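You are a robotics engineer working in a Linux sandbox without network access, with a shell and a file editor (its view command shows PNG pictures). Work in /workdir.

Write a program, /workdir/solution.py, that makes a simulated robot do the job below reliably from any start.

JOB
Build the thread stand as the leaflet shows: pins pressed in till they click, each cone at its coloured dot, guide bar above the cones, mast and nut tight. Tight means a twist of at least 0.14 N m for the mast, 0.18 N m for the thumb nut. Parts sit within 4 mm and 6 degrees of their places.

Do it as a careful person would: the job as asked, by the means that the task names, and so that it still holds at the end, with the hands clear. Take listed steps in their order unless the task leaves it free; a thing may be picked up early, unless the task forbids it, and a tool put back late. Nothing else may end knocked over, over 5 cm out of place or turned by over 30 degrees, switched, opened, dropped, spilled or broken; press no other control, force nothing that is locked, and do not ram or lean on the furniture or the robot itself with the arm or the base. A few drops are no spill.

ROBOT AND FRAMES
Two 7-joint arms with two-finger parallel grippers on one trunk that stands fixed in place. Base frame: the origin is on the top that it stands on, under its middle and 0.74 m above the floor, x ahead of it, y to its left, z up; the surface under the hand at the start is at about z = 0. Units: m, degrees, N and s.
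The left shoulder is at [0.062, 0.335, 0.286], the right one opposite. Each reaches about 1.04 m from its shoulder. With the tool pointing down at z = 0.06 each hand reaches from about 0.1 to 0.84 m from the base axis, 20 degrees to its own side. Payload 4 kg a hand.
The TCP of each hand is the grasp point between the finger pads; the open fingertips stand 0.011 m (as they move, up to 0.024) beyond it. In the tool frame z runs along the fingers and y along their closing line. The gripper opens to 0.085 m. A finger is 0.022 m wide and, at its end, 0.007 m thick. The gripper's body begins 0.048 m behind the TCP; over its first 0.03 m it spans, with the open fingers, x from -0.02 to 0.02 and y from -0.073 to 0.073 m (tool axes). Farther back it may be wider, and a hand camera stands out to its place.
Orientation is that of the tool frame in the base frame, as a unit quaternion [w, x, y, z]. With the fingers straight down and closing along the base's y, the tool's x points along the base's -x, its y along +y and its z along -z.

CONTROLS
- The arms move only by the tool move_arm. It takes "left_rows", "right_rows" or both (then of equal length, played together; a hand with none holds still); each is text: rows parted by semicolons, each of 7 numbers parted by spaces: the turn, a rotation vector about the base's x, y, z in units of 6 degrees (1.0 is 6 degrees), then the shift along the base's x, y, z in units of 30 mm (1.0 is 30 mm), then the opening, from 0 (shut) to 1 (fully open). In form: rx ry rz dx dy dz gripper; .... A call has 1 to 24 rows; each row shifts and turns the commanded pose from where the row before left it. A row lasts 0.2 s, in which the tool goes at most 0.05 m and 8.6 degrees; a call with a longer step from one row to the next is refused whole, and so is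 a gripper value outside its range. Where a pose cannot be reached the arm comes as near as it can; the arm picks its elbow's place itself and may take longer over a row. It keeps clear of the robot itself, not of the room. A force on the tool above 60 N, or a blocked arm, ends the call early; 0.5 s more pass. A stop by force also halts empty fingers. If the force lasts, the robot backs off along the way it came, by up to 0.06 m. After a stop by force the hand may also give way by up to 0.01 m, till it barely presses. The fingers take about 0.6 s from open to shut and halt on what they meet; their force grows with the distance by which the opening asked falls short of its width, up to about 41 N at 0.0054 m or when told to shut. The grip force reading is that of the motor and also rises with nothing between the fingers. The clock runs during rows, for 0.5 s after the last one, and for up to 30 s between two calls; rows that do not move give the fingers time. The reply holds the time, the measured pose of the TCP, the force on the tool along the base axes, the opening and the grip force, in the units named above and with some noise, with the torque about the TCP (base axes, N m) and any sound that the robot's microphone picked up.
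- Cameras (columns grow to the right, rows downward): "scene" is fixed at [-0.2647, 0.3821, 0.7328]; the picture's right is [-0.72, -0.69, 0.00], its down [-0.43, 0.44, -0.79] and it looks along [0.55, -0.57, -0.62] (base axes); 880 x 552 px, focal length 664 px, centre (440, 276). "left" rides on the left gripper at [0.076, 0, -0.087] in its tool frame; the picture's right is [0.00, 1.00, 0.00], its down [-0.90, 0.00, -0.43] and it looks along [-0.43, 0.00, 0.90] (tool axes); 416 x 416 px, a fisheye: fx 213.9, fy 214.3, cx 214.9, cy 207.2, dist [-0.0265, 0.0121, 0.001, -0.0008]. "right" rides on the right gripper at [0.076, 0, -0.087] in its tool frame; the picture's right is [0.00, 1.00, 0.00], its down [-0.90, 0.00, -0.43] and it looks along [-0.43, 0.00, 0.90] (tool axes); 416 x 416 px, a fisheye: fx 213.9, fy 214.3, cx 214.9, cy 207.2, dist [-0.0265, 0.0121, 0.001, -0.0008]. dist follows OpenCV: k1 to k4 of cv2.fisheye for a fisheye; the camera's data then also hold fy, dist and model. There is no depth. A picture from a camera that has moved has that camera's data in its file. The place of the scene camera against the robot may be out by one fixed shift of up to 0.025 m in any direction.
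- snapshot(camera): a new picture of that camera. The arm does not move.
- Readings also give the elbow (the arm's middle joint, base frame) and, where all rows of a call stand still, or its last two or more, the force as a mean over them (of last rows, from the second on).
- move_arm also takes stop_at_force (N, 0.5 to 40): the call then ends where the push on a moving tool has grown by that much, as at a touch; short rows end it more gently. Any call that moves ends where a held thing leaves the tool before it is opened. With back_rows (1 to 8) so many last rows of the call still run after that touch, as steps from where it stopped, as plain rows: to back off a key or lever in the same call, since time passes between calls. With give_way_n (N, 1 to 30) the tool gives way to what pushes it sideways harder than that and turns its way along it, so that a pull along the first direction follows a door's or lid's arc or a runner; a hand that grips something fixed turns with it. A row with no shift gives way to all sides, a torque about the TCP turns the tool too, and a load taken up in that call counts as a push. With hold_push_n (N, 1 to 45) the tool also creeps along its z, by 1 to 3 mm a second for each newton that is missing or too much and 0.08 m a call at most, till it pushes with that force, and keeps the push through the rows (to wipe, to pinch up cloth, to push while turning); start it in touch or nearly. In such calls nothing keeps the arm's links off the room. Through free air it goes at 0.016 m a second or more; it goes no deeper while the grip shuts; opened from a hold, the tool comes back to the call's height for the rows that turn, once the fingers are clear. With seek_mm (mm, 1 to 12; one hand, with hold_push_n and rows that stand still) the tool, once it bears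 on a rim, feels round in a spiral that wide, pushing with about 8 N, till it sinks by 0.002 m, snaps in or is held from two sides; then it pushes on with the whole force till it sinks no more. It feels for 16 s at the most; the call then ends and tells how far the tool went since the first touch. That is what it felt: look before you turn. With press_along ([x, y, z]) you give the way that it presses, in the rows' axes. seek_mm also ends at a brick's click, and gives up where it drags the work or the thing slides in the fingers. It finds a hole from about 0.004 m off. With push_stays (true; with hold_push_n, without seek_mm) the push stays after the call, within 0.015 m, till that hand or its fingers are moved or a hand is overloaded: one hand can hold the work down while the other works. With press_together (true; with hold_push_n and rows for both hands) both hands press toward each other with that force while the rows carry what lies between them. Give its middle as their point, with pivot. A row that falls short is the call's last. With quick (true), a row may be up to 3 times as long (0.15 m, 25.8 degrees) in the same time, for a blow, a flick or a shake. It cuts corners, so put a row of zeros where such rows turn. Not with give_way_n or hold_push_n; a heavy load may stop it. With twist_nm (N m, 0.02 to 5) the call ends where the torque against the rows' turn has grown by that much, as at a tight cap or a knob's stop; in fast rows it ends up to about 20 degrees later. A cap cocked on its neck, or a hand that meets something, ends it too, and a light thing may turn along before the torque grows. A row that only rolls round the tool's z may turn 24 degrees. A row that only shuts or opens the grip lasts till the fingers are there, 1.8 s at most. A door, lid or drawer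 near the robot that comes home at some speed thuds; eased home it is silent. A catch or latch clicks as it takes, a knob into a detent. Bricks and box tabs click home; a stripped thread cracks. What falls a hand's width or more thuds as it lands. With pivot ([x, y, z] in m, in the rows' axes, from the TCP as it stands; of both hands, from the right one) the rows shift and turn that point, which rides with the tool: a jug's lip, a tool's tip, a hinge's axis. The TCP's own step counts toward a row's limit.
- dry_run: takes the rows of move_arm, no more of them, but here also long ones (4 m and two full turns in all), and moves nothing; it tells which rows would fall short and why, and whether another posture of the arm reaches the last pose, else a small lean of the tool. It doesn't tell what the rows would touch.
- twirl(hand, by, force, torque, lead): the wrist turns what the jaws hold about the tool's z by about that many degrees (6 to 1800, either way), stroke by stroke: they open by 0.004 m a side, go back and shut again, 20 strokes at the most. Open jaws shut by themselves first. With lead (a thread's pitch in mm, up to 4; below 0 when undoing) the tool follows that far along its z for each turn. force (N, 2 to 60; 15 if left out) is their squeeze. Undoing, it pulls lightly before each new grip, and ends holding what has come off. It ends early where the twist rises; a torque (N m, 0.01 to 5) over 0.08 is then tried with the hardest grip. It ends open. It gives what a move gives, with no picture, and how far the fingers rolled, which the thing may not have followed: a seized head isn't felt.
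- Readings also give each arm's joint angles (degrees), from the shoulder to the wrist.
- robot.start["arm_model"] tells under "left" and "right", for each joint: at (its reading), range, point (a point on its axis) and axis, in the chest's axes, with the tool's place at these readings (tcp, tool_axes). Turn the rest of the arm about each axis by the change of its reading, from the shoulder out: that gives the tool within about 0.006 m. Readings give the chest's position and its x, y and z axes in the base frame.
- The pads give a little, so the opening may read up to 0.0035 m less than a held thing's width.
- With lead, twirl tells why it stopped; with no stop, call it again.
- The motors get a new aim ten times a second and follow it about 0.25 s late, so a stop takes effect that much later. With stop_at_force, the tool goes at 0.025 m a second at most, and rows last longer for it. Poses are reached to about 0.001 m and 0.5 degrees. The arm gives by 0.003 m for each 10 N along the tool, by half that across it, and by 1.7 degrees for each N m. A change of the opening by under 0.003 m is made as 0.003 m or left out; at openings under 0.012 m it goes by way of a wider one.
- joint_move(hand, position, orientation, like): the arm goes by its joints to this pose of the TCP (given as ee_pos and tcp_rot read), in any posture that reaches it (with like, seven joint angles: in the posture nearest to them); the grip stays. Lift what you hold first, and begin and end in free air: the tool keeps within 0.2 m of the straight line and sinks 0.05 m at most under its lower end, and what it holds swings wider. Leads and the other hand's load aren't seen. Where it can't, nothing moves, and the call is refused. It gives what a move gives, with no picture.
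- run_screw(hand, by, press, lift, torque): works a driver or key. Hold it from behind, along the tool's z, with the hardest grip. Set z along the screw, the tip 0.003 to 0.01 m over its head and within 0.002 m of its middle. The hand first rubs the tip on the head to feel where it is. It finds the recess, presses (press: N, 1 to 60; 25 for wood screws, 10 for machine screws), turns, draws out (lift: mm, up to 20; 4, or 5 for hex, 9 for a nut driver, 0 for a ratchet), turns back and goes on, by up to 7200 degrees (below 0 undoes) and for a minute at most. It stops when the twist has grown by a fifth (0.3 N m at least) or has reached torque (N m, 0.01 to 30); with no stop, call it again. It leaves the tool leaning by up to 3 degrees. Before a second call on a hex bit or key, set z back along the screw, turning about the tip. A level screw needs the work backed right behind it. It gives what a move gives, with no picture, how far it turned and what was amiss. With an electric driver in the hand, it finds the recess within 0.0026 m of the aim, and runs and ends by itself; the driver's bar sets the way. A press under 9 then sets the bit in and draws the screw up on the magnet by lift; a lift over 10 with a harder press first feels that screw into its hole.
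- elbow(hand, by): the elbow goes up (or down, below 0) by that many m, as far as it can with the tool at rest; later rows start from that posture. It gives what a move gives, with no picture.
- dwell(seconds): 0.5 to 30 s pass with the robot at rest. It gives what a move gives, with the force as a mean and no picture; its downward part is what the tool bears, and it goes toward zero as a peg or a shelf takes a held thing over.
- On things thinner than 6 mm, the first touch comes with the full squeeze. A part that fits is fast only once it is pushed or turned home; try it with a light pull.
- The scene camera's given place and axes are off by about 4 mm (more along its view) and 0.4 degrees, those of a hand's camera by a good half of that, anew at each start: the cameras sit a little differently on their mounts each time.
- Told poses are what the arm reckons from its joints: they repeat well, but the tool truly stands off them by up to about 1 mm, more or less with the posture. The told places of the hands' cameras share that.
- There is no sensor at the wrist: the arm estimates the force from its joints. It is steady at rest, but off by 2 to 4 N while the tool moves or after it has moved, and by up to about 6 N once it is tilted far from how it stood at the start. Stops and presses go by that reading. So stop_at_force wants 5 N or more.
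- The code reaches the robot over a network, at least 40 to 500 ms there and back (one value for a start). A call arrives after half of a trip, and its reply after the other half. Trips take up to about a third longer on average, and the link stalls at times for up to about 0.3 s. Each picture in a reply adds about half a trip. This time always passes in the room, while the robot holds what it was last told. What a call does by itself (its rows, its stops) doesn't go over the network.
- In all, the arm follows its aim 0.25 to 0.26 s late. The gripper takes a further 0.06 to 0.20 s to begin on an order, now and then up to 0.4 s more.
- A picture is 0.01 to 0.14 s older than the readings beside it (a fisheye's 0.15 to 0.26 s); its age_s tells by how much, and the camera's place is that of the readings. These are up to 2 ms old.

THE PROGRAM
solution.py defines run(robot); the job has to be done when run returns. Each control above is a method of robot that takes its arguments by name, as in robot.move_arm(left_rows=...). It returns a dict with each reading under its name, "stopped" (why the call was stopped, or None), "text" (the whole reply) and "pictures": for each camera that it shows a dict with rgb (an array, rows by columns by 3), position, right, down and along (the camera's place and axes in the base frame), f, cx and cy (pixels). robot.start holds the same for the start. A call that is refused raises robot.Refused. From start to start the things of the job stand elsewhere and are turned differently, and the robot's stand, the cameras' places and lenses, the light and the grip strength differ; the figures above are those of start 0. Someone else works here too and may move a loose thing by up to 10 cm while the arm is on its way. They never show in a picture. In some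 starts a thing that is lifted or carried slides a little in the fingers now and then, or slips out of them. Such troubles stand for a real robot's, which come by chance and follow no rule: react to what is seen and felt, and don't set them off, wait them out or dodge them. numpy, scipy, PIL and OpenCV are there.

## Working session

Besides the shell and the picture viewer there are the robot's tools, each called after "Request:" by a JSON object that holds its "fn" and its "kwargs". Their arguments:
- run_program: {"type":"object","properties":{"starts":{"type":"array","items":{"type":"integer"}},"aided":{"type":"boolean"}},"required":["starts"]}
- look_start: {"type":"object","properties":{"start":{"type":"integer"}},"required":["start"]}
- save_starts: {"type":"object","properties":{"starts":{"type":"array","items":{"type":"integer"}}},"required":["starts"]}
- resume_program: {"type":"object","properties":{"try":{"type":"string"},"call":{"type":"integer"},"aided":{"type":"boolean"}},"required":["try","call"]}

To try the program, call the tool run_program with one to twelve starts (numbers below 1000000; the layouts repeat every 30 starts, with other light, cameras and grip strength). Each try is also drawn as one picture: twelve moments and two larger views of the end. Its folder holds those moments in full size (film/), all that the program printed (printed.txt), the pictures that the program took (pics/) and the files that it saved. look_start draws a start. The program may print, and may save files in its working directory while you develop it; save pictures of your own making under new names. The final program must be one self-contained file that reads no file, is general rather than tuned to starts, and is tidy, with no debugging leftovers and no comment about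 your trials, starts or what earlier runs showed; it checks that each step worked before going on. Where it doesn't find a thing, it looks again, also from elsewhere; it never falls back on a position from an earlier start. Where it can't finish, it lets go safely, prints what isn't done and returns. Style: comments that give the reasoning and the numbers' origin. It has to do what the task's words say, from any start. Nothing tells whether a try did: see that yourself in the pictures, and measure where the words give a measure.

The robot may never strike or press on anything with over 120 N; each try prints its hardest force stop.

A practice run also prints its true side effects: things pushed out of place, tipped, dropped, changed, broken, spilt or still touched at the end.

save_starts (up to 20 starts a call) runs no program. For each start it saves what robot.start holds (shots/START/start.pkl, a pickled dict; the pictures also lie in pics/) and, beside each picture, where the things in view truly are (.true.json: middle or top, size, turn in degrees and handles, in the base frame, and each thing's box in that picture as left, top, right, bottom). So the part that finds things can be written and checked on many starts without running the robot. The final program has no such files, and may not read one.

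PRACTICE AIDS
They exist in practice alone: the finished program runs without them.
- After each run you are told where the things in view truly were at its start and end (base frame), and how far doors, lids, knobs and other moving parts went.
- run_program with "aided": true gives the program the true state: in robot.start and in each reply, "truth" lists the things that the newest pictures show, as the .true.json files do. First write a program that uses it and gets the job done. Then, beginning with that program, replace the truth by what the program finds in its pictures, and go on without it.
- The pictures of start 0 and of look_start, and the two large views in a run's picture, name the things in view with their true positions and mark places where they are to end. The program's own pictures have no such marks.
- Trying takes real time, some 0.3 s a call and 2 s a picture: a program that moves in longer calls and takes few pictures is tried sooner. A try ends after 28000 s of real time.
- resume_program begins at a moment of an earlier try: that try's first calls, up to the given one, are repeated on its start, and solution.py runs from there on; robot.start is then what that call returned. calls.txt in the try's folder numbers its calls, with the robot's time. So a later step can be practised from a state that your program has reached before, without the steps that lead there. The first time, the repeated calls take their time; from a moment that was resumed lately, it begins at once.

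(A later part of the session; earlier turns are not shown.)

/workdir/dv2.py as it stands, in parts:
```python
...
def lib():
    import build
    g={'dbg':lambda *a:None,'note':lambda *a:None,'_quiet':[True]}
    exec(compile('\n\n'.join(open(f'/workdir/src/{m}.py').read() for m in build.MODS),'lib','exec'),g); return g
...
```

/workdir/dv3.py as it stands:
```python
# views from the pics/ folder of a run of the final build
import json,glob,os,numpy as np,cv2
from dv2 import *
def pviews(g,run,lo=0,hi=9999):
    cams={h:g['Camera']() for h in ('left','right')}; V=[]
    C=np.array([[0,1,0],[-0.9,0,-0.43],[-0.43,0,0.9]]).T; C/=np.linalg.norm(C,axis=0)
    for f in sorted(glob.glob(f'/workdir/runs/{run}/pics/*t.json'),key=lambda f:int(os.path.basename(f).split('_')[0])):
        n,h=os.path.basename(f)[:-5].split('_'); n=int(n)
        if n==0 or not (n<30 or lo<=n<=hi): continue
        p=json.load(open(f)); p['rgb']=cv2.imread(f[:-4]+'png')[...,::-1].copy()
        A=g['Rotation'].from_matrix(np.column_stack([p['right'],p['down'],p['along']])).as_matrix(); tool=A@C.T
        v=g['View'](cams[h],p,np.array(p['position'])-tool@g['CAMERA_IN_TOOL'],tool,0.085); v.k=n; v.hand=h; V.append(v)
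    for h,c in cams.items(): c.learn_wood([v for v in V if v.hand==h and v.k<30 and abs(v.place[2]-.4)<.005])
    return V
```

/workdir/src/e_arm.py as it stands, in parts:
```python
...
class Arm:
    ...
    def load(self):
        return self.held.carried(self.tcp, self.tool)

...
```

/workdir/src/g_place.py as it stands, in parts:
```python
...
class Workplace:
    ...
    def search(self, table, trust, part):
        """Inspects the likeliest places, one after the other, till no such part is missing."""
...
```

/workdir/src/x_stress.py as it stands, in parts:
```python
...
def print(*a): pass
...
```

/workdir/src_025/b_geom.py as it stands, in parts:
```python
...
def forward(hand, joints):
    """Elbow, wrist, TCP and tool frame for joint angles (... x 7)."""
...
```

```bash
cd /workdir && for s in 137 144; do echo == $s; grep -n "joint_move" runs/030_start$s/log.txt | grep -v "stop=None" | grep -v REFUSED | cut -c1-60; n=$(grep -n "joint_move" runs/030_start$s/log.txt | grep -v "stop=None" | grep -v REFUSED | head -1 | cut -d: -f1); sed -n "$((n-14)),$((n+6))p" runs/030_start$s/log.txt | grep -v -e dwell | sed -e 's/orientation: \[[^]]*\], //' | cut -c1-420; done
```

```text
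== 137
1161:  #780 joint_move {hand: left, position: [-0.2036, 0.28
cap 
   peak 0.7406 [0.414 0.112]
   peak 0.7091 [0.398 0.018]
   peak 0.6981 [0.336 0.072]
   peak 0.688 [ 0.168 -0.088]
   next 0.4587 [0.248 0.46 ]
nut 
   peak 0.9352 [0.478 0.096]
   next 0.2965 [ 0.512 -0.518]
pin row [-0.08 -0.8   0.  ] 0.0
   next 0.0009 [-0.05  -0.798]
   peak 0.2042 [-0.08   0.446]
   next 0.1866 [0.176 0.038]
  #779 joint_move {hand: left, position: [0.2503, 0.362, 0.6367], like: [-126.5, -61.3, -16.5, 67.5, -17.8, 109.0, 57.9]} | t=2389.6 p=[0.2501, 0.3619, 0.6368] F=[-2.8, 0.0, -2.4] w=0.0852 g=0.1 J=[-91.9, -34.8, -68.0, 66.2, 30.3, 114.1, 5.2] stop=None []
  #780 joint_move {hand: left, position: [-0.2036, 0.2876, 0.3262], like: [-140.4, -26.3, 0.1, 137.0, 47.0, 62.3, -9.1]} | t=2392.3 p=[0.0592, 0.4822, 0.5338] F=[-0.7, -0.8, -2.5] w=0.0852 g=0.0 J=[-103.8, -33.5, -38.3, 95.5, 26.8, 100.0, -17.8] stop=stopped (left hand): the force on the tool passed its limit at 74 N (the readings are from after the stop); the commanded pose is now the measured one [stops so far: 1, 
TROUBLE the left arm was stopped: stopped (left hand): the force on the tool passed its limit at 74 N (the readings are from after the stop); the commanded pose is now the measured one
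  #781 snap p169 left trouble real=3781
  #782 joint_move {hand: left, position: [0.3505, 0.4422, 0.6241], like: [-42.2, -21.2, -20.4, 75.4, 6.0, 84.9, -10.5]} | t=2397.1 p=[0.3501, 0.4424, 0.6238] F=[-1.6, 0.5, -1.9] w=0.0852 g=0.1 J=[-41.0, -20.4, -20.0, 74.8, 6.9, 85.2, -11.1] stop=None [stops so far: 1, the hardest at 74 N]
  #783 joint_move {hand: left, position: [0.4627, 0.33, 0.7449], like: [0.0, -10.0, 0.0, 55.0, 0.0, 80.0, -17.8]} | t=2400.2 p=[0.463, 0.3299, 0.7444] F=[-0.6, -0.4, -0.7] w=0.0852 g=0.2 J=[0.1, -10.0, 0.3, 55.1, 0.0, 79.9, -17.7] stop=None [stops so far: 1, the hardest at 74 N]
  #784 joint_move {hand: right, position: [0.1723, -0.4625, 0.313], like: [-81.7, -20.5, -19.8, 120.0, -6.9, 79.5, -25.6]} | t=2408.8 p=[0.1719, -0.4623, 0.3136] F=[-3.3, -0.1, 2.3] w=0.0852 g=0.0 J=[-84.4, -20.5, -20.8, 119.5, -7.3, 79.7, -24.1] stop=None [stops so far: 1, the hardest at 74 N]
  #786 snap p170 right survey real=3808
== 144
560:  #411 joint_move {hand: left, position: [-0.1355, 0.442
   peak 0.1253 [-0.08   0.422]
   next 0.1201 [ 0.32 -0.46]
note noway left [-151.  -12.    0.  136.    0.   56.  -67.]
note noway left [-159.   11.    0.  130.    0.   39. -148.]
  #401 joint_move {hand: left, position: [0.1688, 0.0762, 0.2136], like: [68.5, 18.8, 19.4, 109.4, -16.8, 76.1, 18.9]} | t=900.5 p=[0.1687, 0.0767, 0.2138] F=[-0.4, 0.2, -1.1] w=0.085 g=0.1 J=[67.5, 17.8, 18.4, 110.2, -16.4, 75.7, 18.8] stop=None []
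  #402 joint_move {hand: left, position: [0.4716, 0.2221, 0.2005], like: [61.2, 41.5, 38.9, 90.6, 13.1, 71.7, -1.7]} | t=902.8 p=[0.472, 0.2225, 0.2005] F=[1.3, -0.9, -0.7] w=0.085 g=0.1 J=[60.8, 40.3, 38.2, 91.3, 14.2, 72.1, -2.2] stop=None []
  #403 joint_move {hand: left, position: [-0.0973, 0.2568, 0.3887], like: [87.1, -12.7, -22.1, 107.8, -22.9, 104.7, -31.4]} | t=906.3 p=[-0.0976, 0.2571, 0.389] F=[0.7, -0.6, 0.1] w=0.085 g=0.2 J=[85.0, -12.1, -23.6, 107.1, -22.8, 105.0, -30.7] stop=None []
  #404 joint_move {hand: left, position: [-0.0911, 0.4135, 0.211], like: [162.9, -15.6, -34.8, 136.2, -10.5, 57.1, -48.6]} | t=910.2 p=[-0.0913, 0.4131, 0.2113] F=[1.0, -1.4, -0.6] w=0.085 g=0.1 J=[157.2, -15.5, -38.2, 135.2, -11.3, 57.6, -45.9] stop=None []
  #406 snap p069 left close pin real=1246
note noway left [-93. -27.  28. 124.  13.  81. 139.]
  #407 joint_move {hand: left, position: [0.2135, 0.3365, 0.2077], like: [-11.2, 1.5, -2.9, 129.2, -3.1, 67.4, 64.8]} | t=926.3 p=[0.2138, 0.3363, 0.208] F=[-1.8, -1.4, -0.2] w=0.085 g=0.1 J=[-9.1, 1.5, -0.7, 129.1, -3.0, 67.5, 64.9] stop=None []
  #408 joint_move {'hand': 'left', 'position': [0.1913, 0.2641, 0.6728], 'orientation': [-0.4803, 0.6938, -0.4518, -0.2896], 'like': [-102.7, -63.1, -8.2, 64.1, -13.6, 109.0, 146.8]} REFUSED it found no way there; nothing moved
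  #409 joint_move {hand: left, position: [0.2283, 0.4594, 0.4985], like: [-55.9, -30.8, -4.5, 96.6, -8.3, 88.2, 105.8]} | t=929.2 p=[0.2285, 0.4594, 0.4993] F=[1.4, -0.6, -0.6] w=0.085 g=0.1 J=[-57.3, -30.7, -4.6, 96.3, -9.0, 88.6, 106.8] stop=None []
  #410 joint_move {hand: left, position: [0.1913, 0.2641, 0.6728], like: [-102.7, -63.1, -8.2, 64.1, -13.6, 109.0, 146.8]} | t=932.5 p=[0.1912, 0.2636, 0.6727] F=[4.3, 0.5, -1.2] w=0.085 g=0.2 J=[-69.0, -42.1, -60.9, 62.6, 33.8, 117.2, 97.9] stop=None []
  #411 joint_move {hand: left, position: [-0.1355, 0.4425, 0.4542], like: [-112.0, -30.0, 4.7, 105.4, 22.7, 86.0, 141.3]} | t=935.3 p=[-0.0208, 0.4828, 0.5679] F=[0.7, -5.2, 0.1] w=0.085 g=0.0 J=[-93.5, -34.8, -14.2, 91.4, 27.6, 97.6, 125.8] stop=stopped (left hand): the force on the tool passed its limit at 133 N (the readings are from after the stop); the commanded pose is now the measured one [stops so far: 1, the
TROUBLE the left arm was stopped: stopped (left hand): the force on the tool passed its limit at 133 N (the readings are from after the stop); the commanded pose is now the measured one
  #412 snap p070 left trouble real=1275
  #413 joint_move {hand: left, position: [-0.0152, 0.384, 0.562], like: [-101.6, -45.7, -17.6, 92.9, 26.8, 106.2, 110.3]} | t=937.2 p=[-0.015, 0.3832, 0.562] F=[-0.7, -1.2, -0.9] w=0.085 g=0.1 J=[-98.9, -44.7, -18.4, 92.5, 28.3, 107.4, 107.6] stop=None [stops so far: 1, the hardest at 133 N]
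  #414 joint_move {hand: left, position: [0.115, 0.4961, 0.5001], like: [-76.2, -31.8, -16.0, 95.9, 10.9, 95.0, 125.0]} | t=939.1 p=[0.1158, 0.4953, 0.4998] F=[1.8, -1.0, 0.4] w=0.0854 g=0.0 J=[-71.6, -30.7, -15.3, 95.5, 13.1, 95.8, 121.9] stop=None [stops so far: 1, the hardest at 133 N]
  #415 joint_move {hand: left, position: [0.4627, 0.33, 0.7449], like: [0.0, -10.0, 0.0, 55.0, 0.0, 80.0, 125.8]} | t=943.1 p=[0.4626, 0.3292, 0.7447] F=[1.3, 0.0, -0.3] w=0.085 g=0.1 J=[-0.2, -9.9, -0.2, 54.8, 0.1, 80.3, 126.0] stop=None [stops so far: 1, the hardest at 133 N]
  #416 joint_move {hand: right, position: [0.1986, -0.4528, 0.313], like: [-76.1, -19.1, -22.5, 119.0, -7.3, 78.8, -18.8]} | t=952.4 p=[0.1986, -0.4533, 0.3132] F=[0.0, 0.1, 1.9] w=0.085 g=0.1 J=[-71.7, -18.2, -19.3, 118.6, -6.1, 78.4, -20.4] stop=None [stops so far: 1, the hardest at 133 N]
```

```bash
cd /workdir && cat > /tmp/j1.py <<'E'
import re,glob,numpy as np
rows=[]
for d in sorted(glob.glob('runs/0[123]*_start*/log.txt')):
    tag=''
    for l in open(d):
        if 'joint_move' in l and 'REFUSED' not in l and 'J=' in l:
            m=re.search(r'hand: (\w+).*position: \[([^]]*)\].*like: \[([^]]*)\].*J=\[([^]]*)\] stop=(.{4})',l)
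            if not m: continue
            f=lambda s:np.array([float(x) for x in s.split(',')])
            rows.append((d,l.split()[0],m[1],f(m[2]),f(m[3]),f(m[4]),m[5]))
print(len(rows))
import collections
dev=np.array([np.abs(r[4]-r[5]).max() for r in rows])
print(np.percentile(dev,[50,90,99,99.9,100]))
import pickle; pickle.dump(rows,open('/tmp/jrows.pkl','wb'))
for run in sorted({r[0][5:8] for r in rows}):
    R=[r for r in rows if r[0][5:8]==run]; d=np.array([np.abs(r[4]-r[5]).max() for r in R])
    for h in ('left','right'):
        q=np.array([r[5] for r in R if r[2]==h]); p=np.array([r[3] for r in R if r[2]==h])
        if len(q): print(run,h,len(q),'q1',np.percentile(q[:,0],[0,1,99,100]).round(),'x',np.percentile(p[:,0],[0,1]).round(2),'y',np.percentile(p[:,1],[0,100]).round(2),'dev>20',(d>20).sum())
E
python3 /tmp/j1.py
```

```text
10327
[  1.6      4.7     13.      40.3264 204.1   ]
012 left 15 q1 [-0. -0. 45. 45.] x [0.28 0.28] y [-0.02  0.33] dev>20 0
012 right 18 q1 [-32. -32.  62.  67.] x [0.22 0.23] y [-0.52  0.02] dev>20 0
015 left 28 q1 [-1. -0. 72. 72.] x [0.23 0.23] y [-0.16  0.33] dev>20 0
015 right 26 q1 [-62. -62.  63.  63.] x [0.2 0.2] y [-0.64  0.05] dev>20 0
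016 left 72 q1 [-3. -2. 76. 84.] x [0.23 0.23] y [-0.26  0.33] dev>20 0
016 right 84 q1 [-49. -49.  78.  92.] x [0.18 0.18] y [-0.48  0.41] dev>20 0
017 left 532 q1 [-40. -16.  92. 114.] x [0.02 0.14] y [-0.42  0.42] dev>20 1
017 right 637 q1 [-111.  -56.   77.  127.] x [0.01 0.1 ] y [-0.64  0.41] dev>20 1
018 left 237 q1 [-3. -2. 80. 93.] x [0.12 0.13] y [-0.37  0.33] dev>20 0
018 right 250 q1 [-74. -71.  81.  88.] x [0.08 0.1 ] y [-0.63  0.23] dev>20 0
019 left 253 q1 [-20.  -5.  93. 140.] x [-0.04 -0.  ] y [-0.42  0.37] dev>20 0
019 right 179 q1 [-76. -63.  74.  80.] x [0.09 0.14] y [-0.66  0.2 ] dev>20 0
020 left 1054 q1 [-156.  -86.  107.  160.] x [-0.35 -0.06] y [-0.42  0.42] dev>20 14
020 right 967 q1 [-126.  -92.  126.  150.] x [-0.29 -0.06] y [-0.81  0.44] dev>20 14
021 left 1192 q1 [-69. -34.  94. 141.] x [0.06 0.11] y [-0.37  0.43] dev>20 4
021 right 975 q1 [-151.  -83.   95.  149.] x [0.09 0.14] y [-0.78  0.42] dev>20 4
024 left 634 q1 [-50. -29.  84. 126.] x [0.02 0.14] y [-0.46  0.44] dev>20 3
024 right 625 q1 [-151.  -95.  106.  127.] x [0.01 0.08] y [-0.74  0.41] dev>20 3
026 left 30 q1 [ -7.  -6. 124. 127.] x [0.2 0.2] y [-0.15  0.35] dev>20 0
026 right 28 q1 [-129. -111.  120.  128.] x [0.13 0.14] y [-0.51 -0.12] dev>20 0
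027 left 11 q1 [-6. -5. 70. 72.] x [0.2  0.21] y [-0.03  0.35] dev>20 0
027 right 29 q1 [-83. -79. 109. 130.] x [0.16 0.17] y [-0.51  0.14] dev>20 0
028 left 9 q1 [-80. -76.  46.  46.] x [0.17 0.17] y [0.02 0.45] dev>20 0
028 right 24 q1 [-52. -45.  84.  85.] x [0.1  0.11] y [-0.46  0.42] dev>20 0
029 right 4 q1 [-0.  1. 31. 31.] x [0.28 0.28] y [-0.33 -0.18] dev>20 0
030 left 1294 q1 [-161. -145.  146.  160.] x [-0.25 -0.17] y [-0.49  0.5 ] dev>20 21
030 right 1120 q1 [-149.  -91.  114.  139.] x [-0.15  0.07] y [-0.82  0.36] dev>20 21
```

```bash
cd /workdir && cat > /tmp/j2.py <<'E'
import pickle,numpy as np,sys
sys.path.insert(0,'/workdir')
from dv3 import *
g=lib(); globals().update({k:v for k,v in g.items() if not k.startswith('__')})
rows=pickle.load(open('/tmp/jrows.pkl','rb'))
np.set_printoptions(suppress=True,linewidth=200)
prev={}
for r in rows:
    p=prev.get((r[0],r[2])); prev[r[0],r[2]]=r[5]
    if r[0][5:8] in('021','024','030') and np.abs(r[4]-r[5]).max()>20 and r[6]=='None':
        e,w,t,_=forward(r[2],r[4])
        print(r[0][5:17],r[1],r[2][0],'from',p.round().astype(int),'like',r[4].round().astype(int),'d',(r[5]-r[4]).round().astype(int),'elb',e.round(2),'tcp',t.round(2))
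E
python3 /tmp/j2.py; sed -n 1,40p src/d2_find.py | grep -n "MAP" ; grep -n "^MAP" src/*.py
```

```text
021_start78/ #507 r from [-30   0  -2 106   0  75  -2] like [ 16   0   0 105   0  74 -16] d [-23   1 -23  -1   0   0   0] elb [ 0.06 -0.33  0.71] tcp [ 0.35 -0.24  0.31]
021_start78/ #1090 r from [-124  -17  -78  105  -17   78   20] like [ 15   1   0 105   0  74   0] d [-20   1 -20  -1   0   0   0] elb [ 0.07 -0.33  0.71] tcp [ 0.36 -0.25  0.31]
021_start79/ #416 r from [-32  -1  -4 106   0  74  -3] like [ 16   0   0 105   0  74 -16] d [-24   1 -25  -1   1   0  -1] elb [ 0.06 -0.33  0.71] tcp [ 0.35 -0.24  0.31]
021_start80/ #694 r from [-28   0  -4 105   0  75 -21] like [ 12   0   0 105   0  74   3] d [-21   1 -21  -1   0   0   0] elb [ 0.06 -0.33  0.71] tcp [ 0.36 -0.26  0.31]
024_start87/ #786 r from [-34  -1  -7 106   0  74  -3] like [ 16   0   0 105   0  74 -16] d [-27   1 -27  -1   1   0  -1] elb [ 0.06 -0.33  0.71] tcp [ 0.35 -0.24  0.31]
024_start90/ #646 r from [-30  -1  -2 106   0  74  -3] like [ 12   0   0 105   0  74   3] d [-21   0 -21   0   0   0   0] elb [ 0.06 -0.33  0.71] tcp [ 0.36 -0.26  0.31]
030_start136 #257 r from [-32   0  -4 106   0  75  -3] like [ 16   0   0 105   0  74 -16] d [-24   1 -25   0   0   0   0] elb [ 0.06 -0.33  0.71] tcp [ 0.35 -0.24  0.31]
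030_start136 #721 r from [-24  -1  -3 106   0  74 -24] like [ 15   1   0 105   0  74   0] d [-20   0 -21  -1   1   0  -1] elb [ 0.07 -0.33  0.71] tcp [ 0.36 -0.25  0.31]
030_start136 #790 l from [-114  -40   24  111   17   55   92] like [-111  -58    7   84   14   50  106] d [ 58  12 -40  -1  76  53 -40] elb [ 0.19 -0.    0.51] tcp [-0.08  0.35  0.86]
030_start136 #849 l from [  1 -10   1  55   0  80  66] like [-57 -36 -26  70  10  81 101] d [ 38  12  -7  -1  36  14 -26] elb [-0.07  0.12  0.63] tcp [0.28 0.41 0.74]
030_start136 #994 r from [-30   1  -5 105   0  74 -20] like [ 10   0   0 105   0  74   5] d [-22   1 -22  -1   1   0   0] elb [ 0.06 -0.33  0.71] tcp [ 0.36 -0.27  0.31]
030_start137 #379 r from [-39   0  -7 106   0  75  17] like [ 16   0   0 105   0  74 -16] d [-29   1 -29  -1   1   0   0] elb [ 0.06 -0.33  0.71] tcp [ 0.35 -0.24  0.31]
030_start137 #779 l from [  2 -13   0 117   0  76 -61] like [-126  -61  -16   68  -18  109   58] d [ 35  26 -52  -1  48   5 -53] elb [0.28 0.03 0.49] tcp [0.25 0.36 0.64]
030_start137 #913 l from [-142  -26   51  137 -158  -62  -10] like [-102  -43   24   68  -52   38   19] d [-15   4   8   1 -24  12   9] elb [0.12 0.05 0.59] tcp [-0.04  0.38  1.06]
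030_start137 #1003 l from [-146  -24   21  124    9   79   99] like [-112  -49   10   82   28   90  105] d [ 105   76 -154   -1  -67   10   70] elb [0.18 0.03 0.56] tcp [-0.15  0.31  0.65]
030_start137 #1006 l from [-52 -10 -83  70 -13  88 118] like [-87 -52  -9  63   8  77  64] d [ 45  21 -46  -1  73  35 -34] elb [0.04 0.   0.55] tcp [0.09 0.37 0.87]
030_start137 #1547 l from [ 14 -17   0 119   0  78 -74] like [-108  -39  -40   47  -15   35   48] d [  8   7 -16  -2  36   1 -18] elb [0.14 0.08 0.61] tcp [0.46 0.33 1.05]
030_start137 #1558 l from [-161  -28   28  124   13   81 -155] like [ -86  -53   19   87  -40   88 -154] d [ -32   11   15    1  156 -204  202] elb [ 0.03 -0.    0.54] tcp [0.14 0.4  0.71]
030_start139 #437 r from [-30   0  -6 105   0  75 -21] like [  9   1   0 105   0  74  21] d [-21   1 -21   0   1   0   0] elb [ 0.07 -0.33  0.71] tcp [ 0.36 -0.28  0.31]
030_start139 #1894 r from [-31  13 -62  98  12  76 -34] like [ 54  -1   0 107   0  74 141] d [-26   1 -25  -1   0   0   0] elb [ 0.06 -0.34  0.71] tcp [ 0.23 -0.09  0.31]
030_start144 #410 l from [-57 -31  -5  96  -9  89 107] like [-103  -63   -8   64  -14  109  147] d [ 34  21 -53  -1  47   8 -49] elb [ 0.14 -0.04  0.48] tcp [0.19 0.26 0.67]
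030_start144 #558 l from [-100  -52  -62  117  -18   49  -91] like [-101  -76  -38  104  -16   63  -82] d [ 22  28 -29  -2  47   6 -49] elb [ 0.14 -0.07  0.39] tcp [0.34 0.39 0.54]
030_start144 #560 l from [ -79  -48  -67  103   30   69 -132] like [ -90  -74  -41   97    8   73 -103] d [ 21  36 -39  -2  41  26 -46] elb [ 0.06 -0.07  0.4 ] tcp [0.27 0.34 0.6 ]
030_start144 #1042 r from [ 63   1 -15 115   4  80  60] like [111  -1   0 136  -5  59  26] d [-34   1 -33  -1   0   0   1] elb [ 0.06 -0.34  0.71] tcp [-0.01 -0.21  0.19]
030_start144 #1185 r from [-31  -1  -2 107   0  74  13] like [ 15   1   0 105   0  74   0] d [-23   1 -23  -1   1   0  -1] elb [ 0.07 -0.33  0.71] tcp [ 0.36 -0.25  0.31]
030_start149 #988 r from [-26   2  -5 104   0  75 -39] like [ 16   0   0 105   0  74 -16] d [-23   1 -23  -1   1   0   0] elb [ 0.06 -0.33  0.71] tcp [ 0.35 -0.24  0.31]
3:MAP_STEP = 0.002
4:MAP = table_grid((-0.08, -0.8), (0.66, 0.54), MAP_STEP)      # all of the table that the hands reach
19:            points = MAP + height * UP
src/d2_find.py:3:MAP_STEP = 0.002
src/d2_find.py:4:MAP = table_grid((-0.08, -0.8), (0.66, 0.54), MAP_STEP)      # all of the table that the hands reach
```

```bash
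cd /workdir && cat src/d2_find.py
```

```text
# ---------------------------------------------------------------- finding the parts

MAP_STEP = 0.002
MAP = table_grid((-0.08, -0.8), (0.66, 0.54), MAP_STEP)      # all of the table that the hands reach


class TableMap:
    """The colours of several views, laid onto levels above the table.

    A thing is sharp on the level of its own height, and a smear on the others.
    """

    def __init__(self, views):
        self.views, self.height, self.level = views, None, []

    def blend(self, image_of, height, treat=lambda layer: layer):
        """The mean of the views' images on that level, each treated there; the near views count most."""
        if height != self.height:
            points = MAP + height * UP
            self.height, self.level = height, []
            for view in self.views:
                weight = view.shows(points) / norm(points - view.place) ** 6 / (10 if view.camera.poor else 1)
                self.level.append((view, np.float32(view.project(points)), np.float32(weight)))
        total = sum(treat(sample(image_of(view), pixels)) * weight for view, pixels, weight in self.level)
        return total / (sum(weight for *_, weight in self.level) + 1)

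    def mean(self, names, height):
        return self.blend(lambda view: sum(view.colours[name] for name in names), height)

    def steel_tops(self, radius, height, holder):
        """Up to 1 where all near views have a grey disc at that height, above a wooden holder.

        Upright steel mirrors the table, so only its level top shows. It has to stand out on all
        sides, which edges and lines do not.
        """
        around = shape(lambda x, y: abs(np.hypot(x, y) - 1.6 * radius - 0.0032) < 0.0013, 1.6 * radius + 0.005)

        def contrast(tint):
            disc = ring_share(tint, 0, 0.6 * radius)
            return np.clip((disc - cv2.dilate(disc, around)) / 0.06, 0, 1)

        def greyness(tint):
            return np.log(np.clip(ring_share(tint, 0, 0.6 * radius) / 0.1, 0.1, 1))
        return (self.blend(lambda view: view.tint, height, contrast)
                * np.exp(self.blend(lambda view: view.tint, height, greyness))
                * ring_share(self.mean(('wood', 'yellow'), holder), radius + 0.004, radius + 0.014))


def shape(inside, size):
    offsets = np.arange(-round(size / MAP_STEP), round(size / MAP_STEP) + 1) * MAP_STEP
    return inside(offsets[:, None], offsets[None, :]).astype(np.uint8)


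def share(image, inside, size):
    """The image's mean over the shape inside(x, y) around each place."""
    kernel = shape(inside, size).astype(np.float32)
    return cv2.filter2D(image, -1, kernel / kernel.sum(), borderType=cv2.BORDER_REPLICATE)


def ring_share(image, inner, outer):
    return share(image, lambda x, y: (np.hypot(x, y) >= inner) & (np.hypot(x, y) <= outer), outer)


def turned_share(yaw):
    """The function share for shapes that are given in axes turned by yaw."""
    cos, sin = np.cos(np.radians(yaw)), np.sin(np.radians(yaw))
    return lambda image, inside, size: share(image, lambda x, y: inside(x * cos + y * sin, y * cos - x * sin), size)


def best_turned(rate, yaws):
    """The score, place and yaw where the map rate(turned_share(yaw)) is highest."""
    best = (-np.inf, None, None)
    for yaw in yaws:
        scores = rate(turned_share(yaw))
        if scores.max() > best[0]:
            best = (scores.max(), MAP.reshape(-1, 3)[scores.argmax()].copy(), yaw)
    return best


def find_oblong(image, half, rim):
    """Score, middle and yaw of an oblong of that colour, with a rim that is not."""
    def within(grow):
        return lambda u, v: (abs(u) <= half[0] + grow) & (abs(v) <= half[1] + grow)

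    def beside(u, v):
        return within(rim)(u, v) & (abs(v) > half[1] + 0.004)

    def beyond(u, v):
        return (abs(v) <= half[1]) & (abs(u) > half[0] + 0.002) & (abs(u) <= half[0] + rim)

    def rate(share_of):
        size = np.hypot(half[0] + rim, half[1] + rim)
        return share_of(image, within(-0.002), size) * (
            1 - share_of(image, beside, size)) * (1 - 0.5 * share_of(image, beyond, size))
    rough = best_turned(rate, np.arange(0, 180, 4.0))[2]
    return best_turned(rate, rough + np.arange(-2.5, 2.6, 0.5))


def find_base(views):
    """The base, with its dots on the side that DOT_SIDE names; None if it is not in the views."""
    score, middle, yaw = find_oblong(TableMap(views).mean(('purple', 'blue'), BASE_TOP), BASE_HALF, 0.016)
    dbg('base', score, middle, yaw)  # dev
    if score < 0.45:
        return None

    def dot_score(base):
        dots = [base.at(along, DOT_SIDE, BASE_TOP) for along in SOCKETS]
        return sum(fit_level([view], lambda _: dot_edges(view, dot), dot, 0.005)[2] for view in views for dot in dots)
    return max((Base(middle, wrap(yaw + half_turn)) for half_turn in (0, 180)), key=dot_score)


def read_dots(views, base):
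    """The colour of each socket's dot: the order of the four colours that fits the close views best."""
    tints = []
    for along in SOCKETS:
        centre = base.at(along, DOT_SIDE, BASE_TOP)
        points = circle_edges(0.002, centre)[:, :, 0].reshape(-1, 3)
        logs = np.median([np.log((sample(view.rgb, view.project(points)).mean(0) + 1) / view.camera.wood)
                          for view in views if view.shows(points).all()], 0)
        tints.append(logs[::2] - logs[1])
    return min(itertools.permutations(CONE_COLOURS), key=lambda order: sum(
        norm(tint - COLOURS[name][1:]) ** 2 for tint, name in zip(tints, order)))


def find_leaflet(table):
    """Middle and yaw of the leaflet's lower edge: paper beyond it, wood before it and at its ends.

    The purple view from above, in its lower right corner, tells it from mats and other tables.
    """
    paper = 1 - table.mean(('wood', 'yellow'), 0.0)
    white, purple = table.mean(('white', 'grey'), 0.0), table.mean(('purple', 'blue'), 0.0)

    def rate(share_of):
        def band(image, near, far, right, left):
            return share_of(image, lambda u, v: (u > near) & (u < far) & (v > right) & (v < left), 0.25)
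        half = LEAFLET_HALF
        ends = band(paper, 0, 0.016, half + 0.004, half + 0.03) + band(paper, 0, 0.016, -half - 0.03, -half - 0.004)
        return (band(paper, 0.002, 0.02, -half, half) * (1 - band(paper, -0.016, -0.002, -half, half)) * (1 - ends / 4)
                * np.minimum(1, 2 * band(white, 0.002, 0.04, 0, half))
                * np.minimum(1, 4 * band(purple, 0.01, 0.06, -0.19, -0.03)))
    score, middle, yaw = best_turned(rate, np.arange(-20, 21, 2.0))
    dbg('leaflet', score, middle, yaw)  # dev
    return (middle, yaw) if score > 0.3 else None


def peaks(scores, count, least, apart=0.025):
    """Up to count places with a score of at least least, no nearer to each other than apart."""
    scores, found = scores.copy(), []
    while len(found) < count and scores.max() >= least:
        found.append(MAP.reshape(-1, 3)[scores.argmax()].copy())
        dbg('   peak', float(scores.max()), found[-1][:2])  # dev
        scores[norm(MAP - found[-1]) < apart] = 0
    dbg('   next', float(scores.max()), MAP.reshape(-1, 3)[scores.argmax()][:2])  # dev
    return found


def score_at(scores, place):
    return scores[norm(MAP - place) < 0.004].max(initial=0)


def clear_of(solids, margin=0.008):
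    """Where on the map none of the solids is near the table."""
    clear = np.ones(MAP.shape[:2], np.float32)
    for solid in solids:
        clear[solid.distance(MAP + 0.006 * UP) < margin] = 0
    return clear


def find_mast(table, trust):
    """Many things make a grey disc in one view: the best spots are tried against the mast's outline."""
    tops = table.steel_tops(MAST.width / 2, MAST_FOOT + MAST.rims[0][1], MAST_FOOT) * trust
    best = (0.15, [])
    for place in peaks(tops, 12, 0.2):
        mast = Part(MAST, place + MAST_FOOT * UP)
        top = mast.at(UP * MAST.rims[0][1])
        views = sorted((view for view in table.views if view.shows(top[None])[0]),
                       key=lambda view: norm(view.place - top) * (1.5 if view.camera.poor else 1))[:4]
        if len(views) > 1:
            shift, _, outline = fit_level(views, lambda view: part_edges(view, mast), top, 0.008, 0, mast.solids())
            ring = circle_edges(0.008, top + shift)[:, :, 0]
            grey = np.mean([np.clip(sample(view.tint, view.project(ring)).mean() / 0.1, 0, 1) for view in views])
            score = outline * grey * score_at(tops, place)
            dbg('   mast', score, outline, grey, place)  # dev
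            if score > best[0]:
                best = (score, [mast.carried(shift)])
    return best[1]


def find_pins(table, trust, count):
    """The pins that stand in their block: the best row of four holes is found, then the pins in it."""
    tops = table.steel_tops(PIN.width / 2, PIN_FOOT + PIN.height, BLOCK_TOP) * trust
    holes = (np.arange(4) - 1.5) * PIN_SPACING
    near = np.sqrt(cv2.dilate(tops * (tops > 0.15), np.ones((3, 3), np.uint8)))
    _, middle, yaw = best_turned(lambda share_of: share_of(
        near, lambda u, v: np.hypot(abs(u[..., None] - holes).min(-1), v) < 0.0015, 0.08), np.arange(0, 180, 2.0))
    row = np.min([norm(MAP - middle - hole * turn('z', yaw)[:, 0]) for hole in holes], 0) < 0.006
    dbg('pin row', middle, yaw)  # dev
    return [Part(PIN, place + PIN_FOOT * UP) for place in peaks(tops * row, count, 0.15)]


def find_standing(table, wanted, trust, blocks):
    """The loose parts that stand upright.

    wanted counts them by kind and colour; trust is a map of how likely a place is to hold a part.
    """
    parts, trust = [], trust.copy()

    def take(found):
        parts.extend(found)
        trust[:] *= clear_of([solid for part in found for solid in part.solids()])

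    def take_best(kind, scores, least, colour=''):
        dbg(kind.name, colour)  # dev
        take([Part(kind, place, colour=colour) for place in peaks(scores * trust, wanted[kind, colour], least)])

    black = table.mean(('black',), 0.01)
    if wanted[BAR, '']:
        score, middle, yaw = find_oblong(black * (trust > 0), BAR_HALF, 0.014)
        dbg('bar', score, middle, yaw)  # dev
        take([Part(BAR, middle, turn('z', yaw))] if score > 0.4 else [])
    top = table.mean(('white', 'grey'), CONE.height)
    top = ring_share(top, 0.006, 0.011) * (1 - ring_share(top, 0.017, 0.022))
    for colour in CONE_COLOURS:
        take_best(CONE, top * np.minimum(1, 3 * ring_share(table.mean((colour,), 0.025), 0, 0.019)), 0.15, colour)
    white = table.mean(('white', 'grey'), SEAT.height)
    take_best(SEAT, ring_share(white, 0.012, 0.021) * (1 - ring_share(white, 0.029, 0.036))
              * (1 - ring_share(white, 0, 0.006)), 0.2)
    take_best(CAP, ring_share(black, 0, 0.012) * (1 - ring_share(black, 0.021, 0.027)) ** 3, 0.3)
    brass = table.mean(('yellow',), 0.01)
    take_best(NUT, ring_share(brass, 0.004, 0.011) * (1 - ring_share(brass, 0.019, 0.025)) ** 3
              * ring_share(1 - table.mean(('white',), 0.0), 0.019, 0.03), 0.3)
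    if wanted[MAST, '']:
        take(find_mast(table, trust))
    if wanted[PIN, '']:
        # A pin needs more evidence off its block, and much more beyond the 10 cm that someone may move that.
        near = 1 - 0.4 * clear_of(blocks, 0.0) - 0.5 * clear_of(blocks, 0.1) if blocks else 1
        take(find_pins(table, trust * near, wanted[PIN, '']))
    return parts


def likeness(table, part):
    """A map of how much each place looks like this part, however it may lie on the table or the base."""
    radius, half = max(piece[0] for piece in part.kind.body), part.kind.height / 2
    size = np.hypot(radius, half)

    def line(paint, yaw):
        """High where a line stands out on both sides, which an edge does not."""
        def strip(low, high):
            return turned_share(yaw)(paint, lambda u, v: (abs(u) < half - 0.008) & (v > low) & (v < high), half + 0.01)
        return strip(-0.003, 0.003) - np.maximum(strip(radius + 0.002, radius + 0.008),
                                                 strip(-radius - 0.008, -radius - 0.002))

    def blob(paint):
        return ring_share(paint, 0, 0.7 * radius) * (1 - ring_share(paint, size + 0.004, size + 0.01)) ** 2
    paints = [table.blend(lambda view: view.paint(part), floor + min(radius, half + 0.003)) for floor in (0, BASE_TOP)]
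    if part.kind in STEEL:
        return reduce(np.maximum, (line(paint, yaw) for paint in paints for yaw in range(0, 180, 6)))
    return np.maximum(*map(blob, paints))
```

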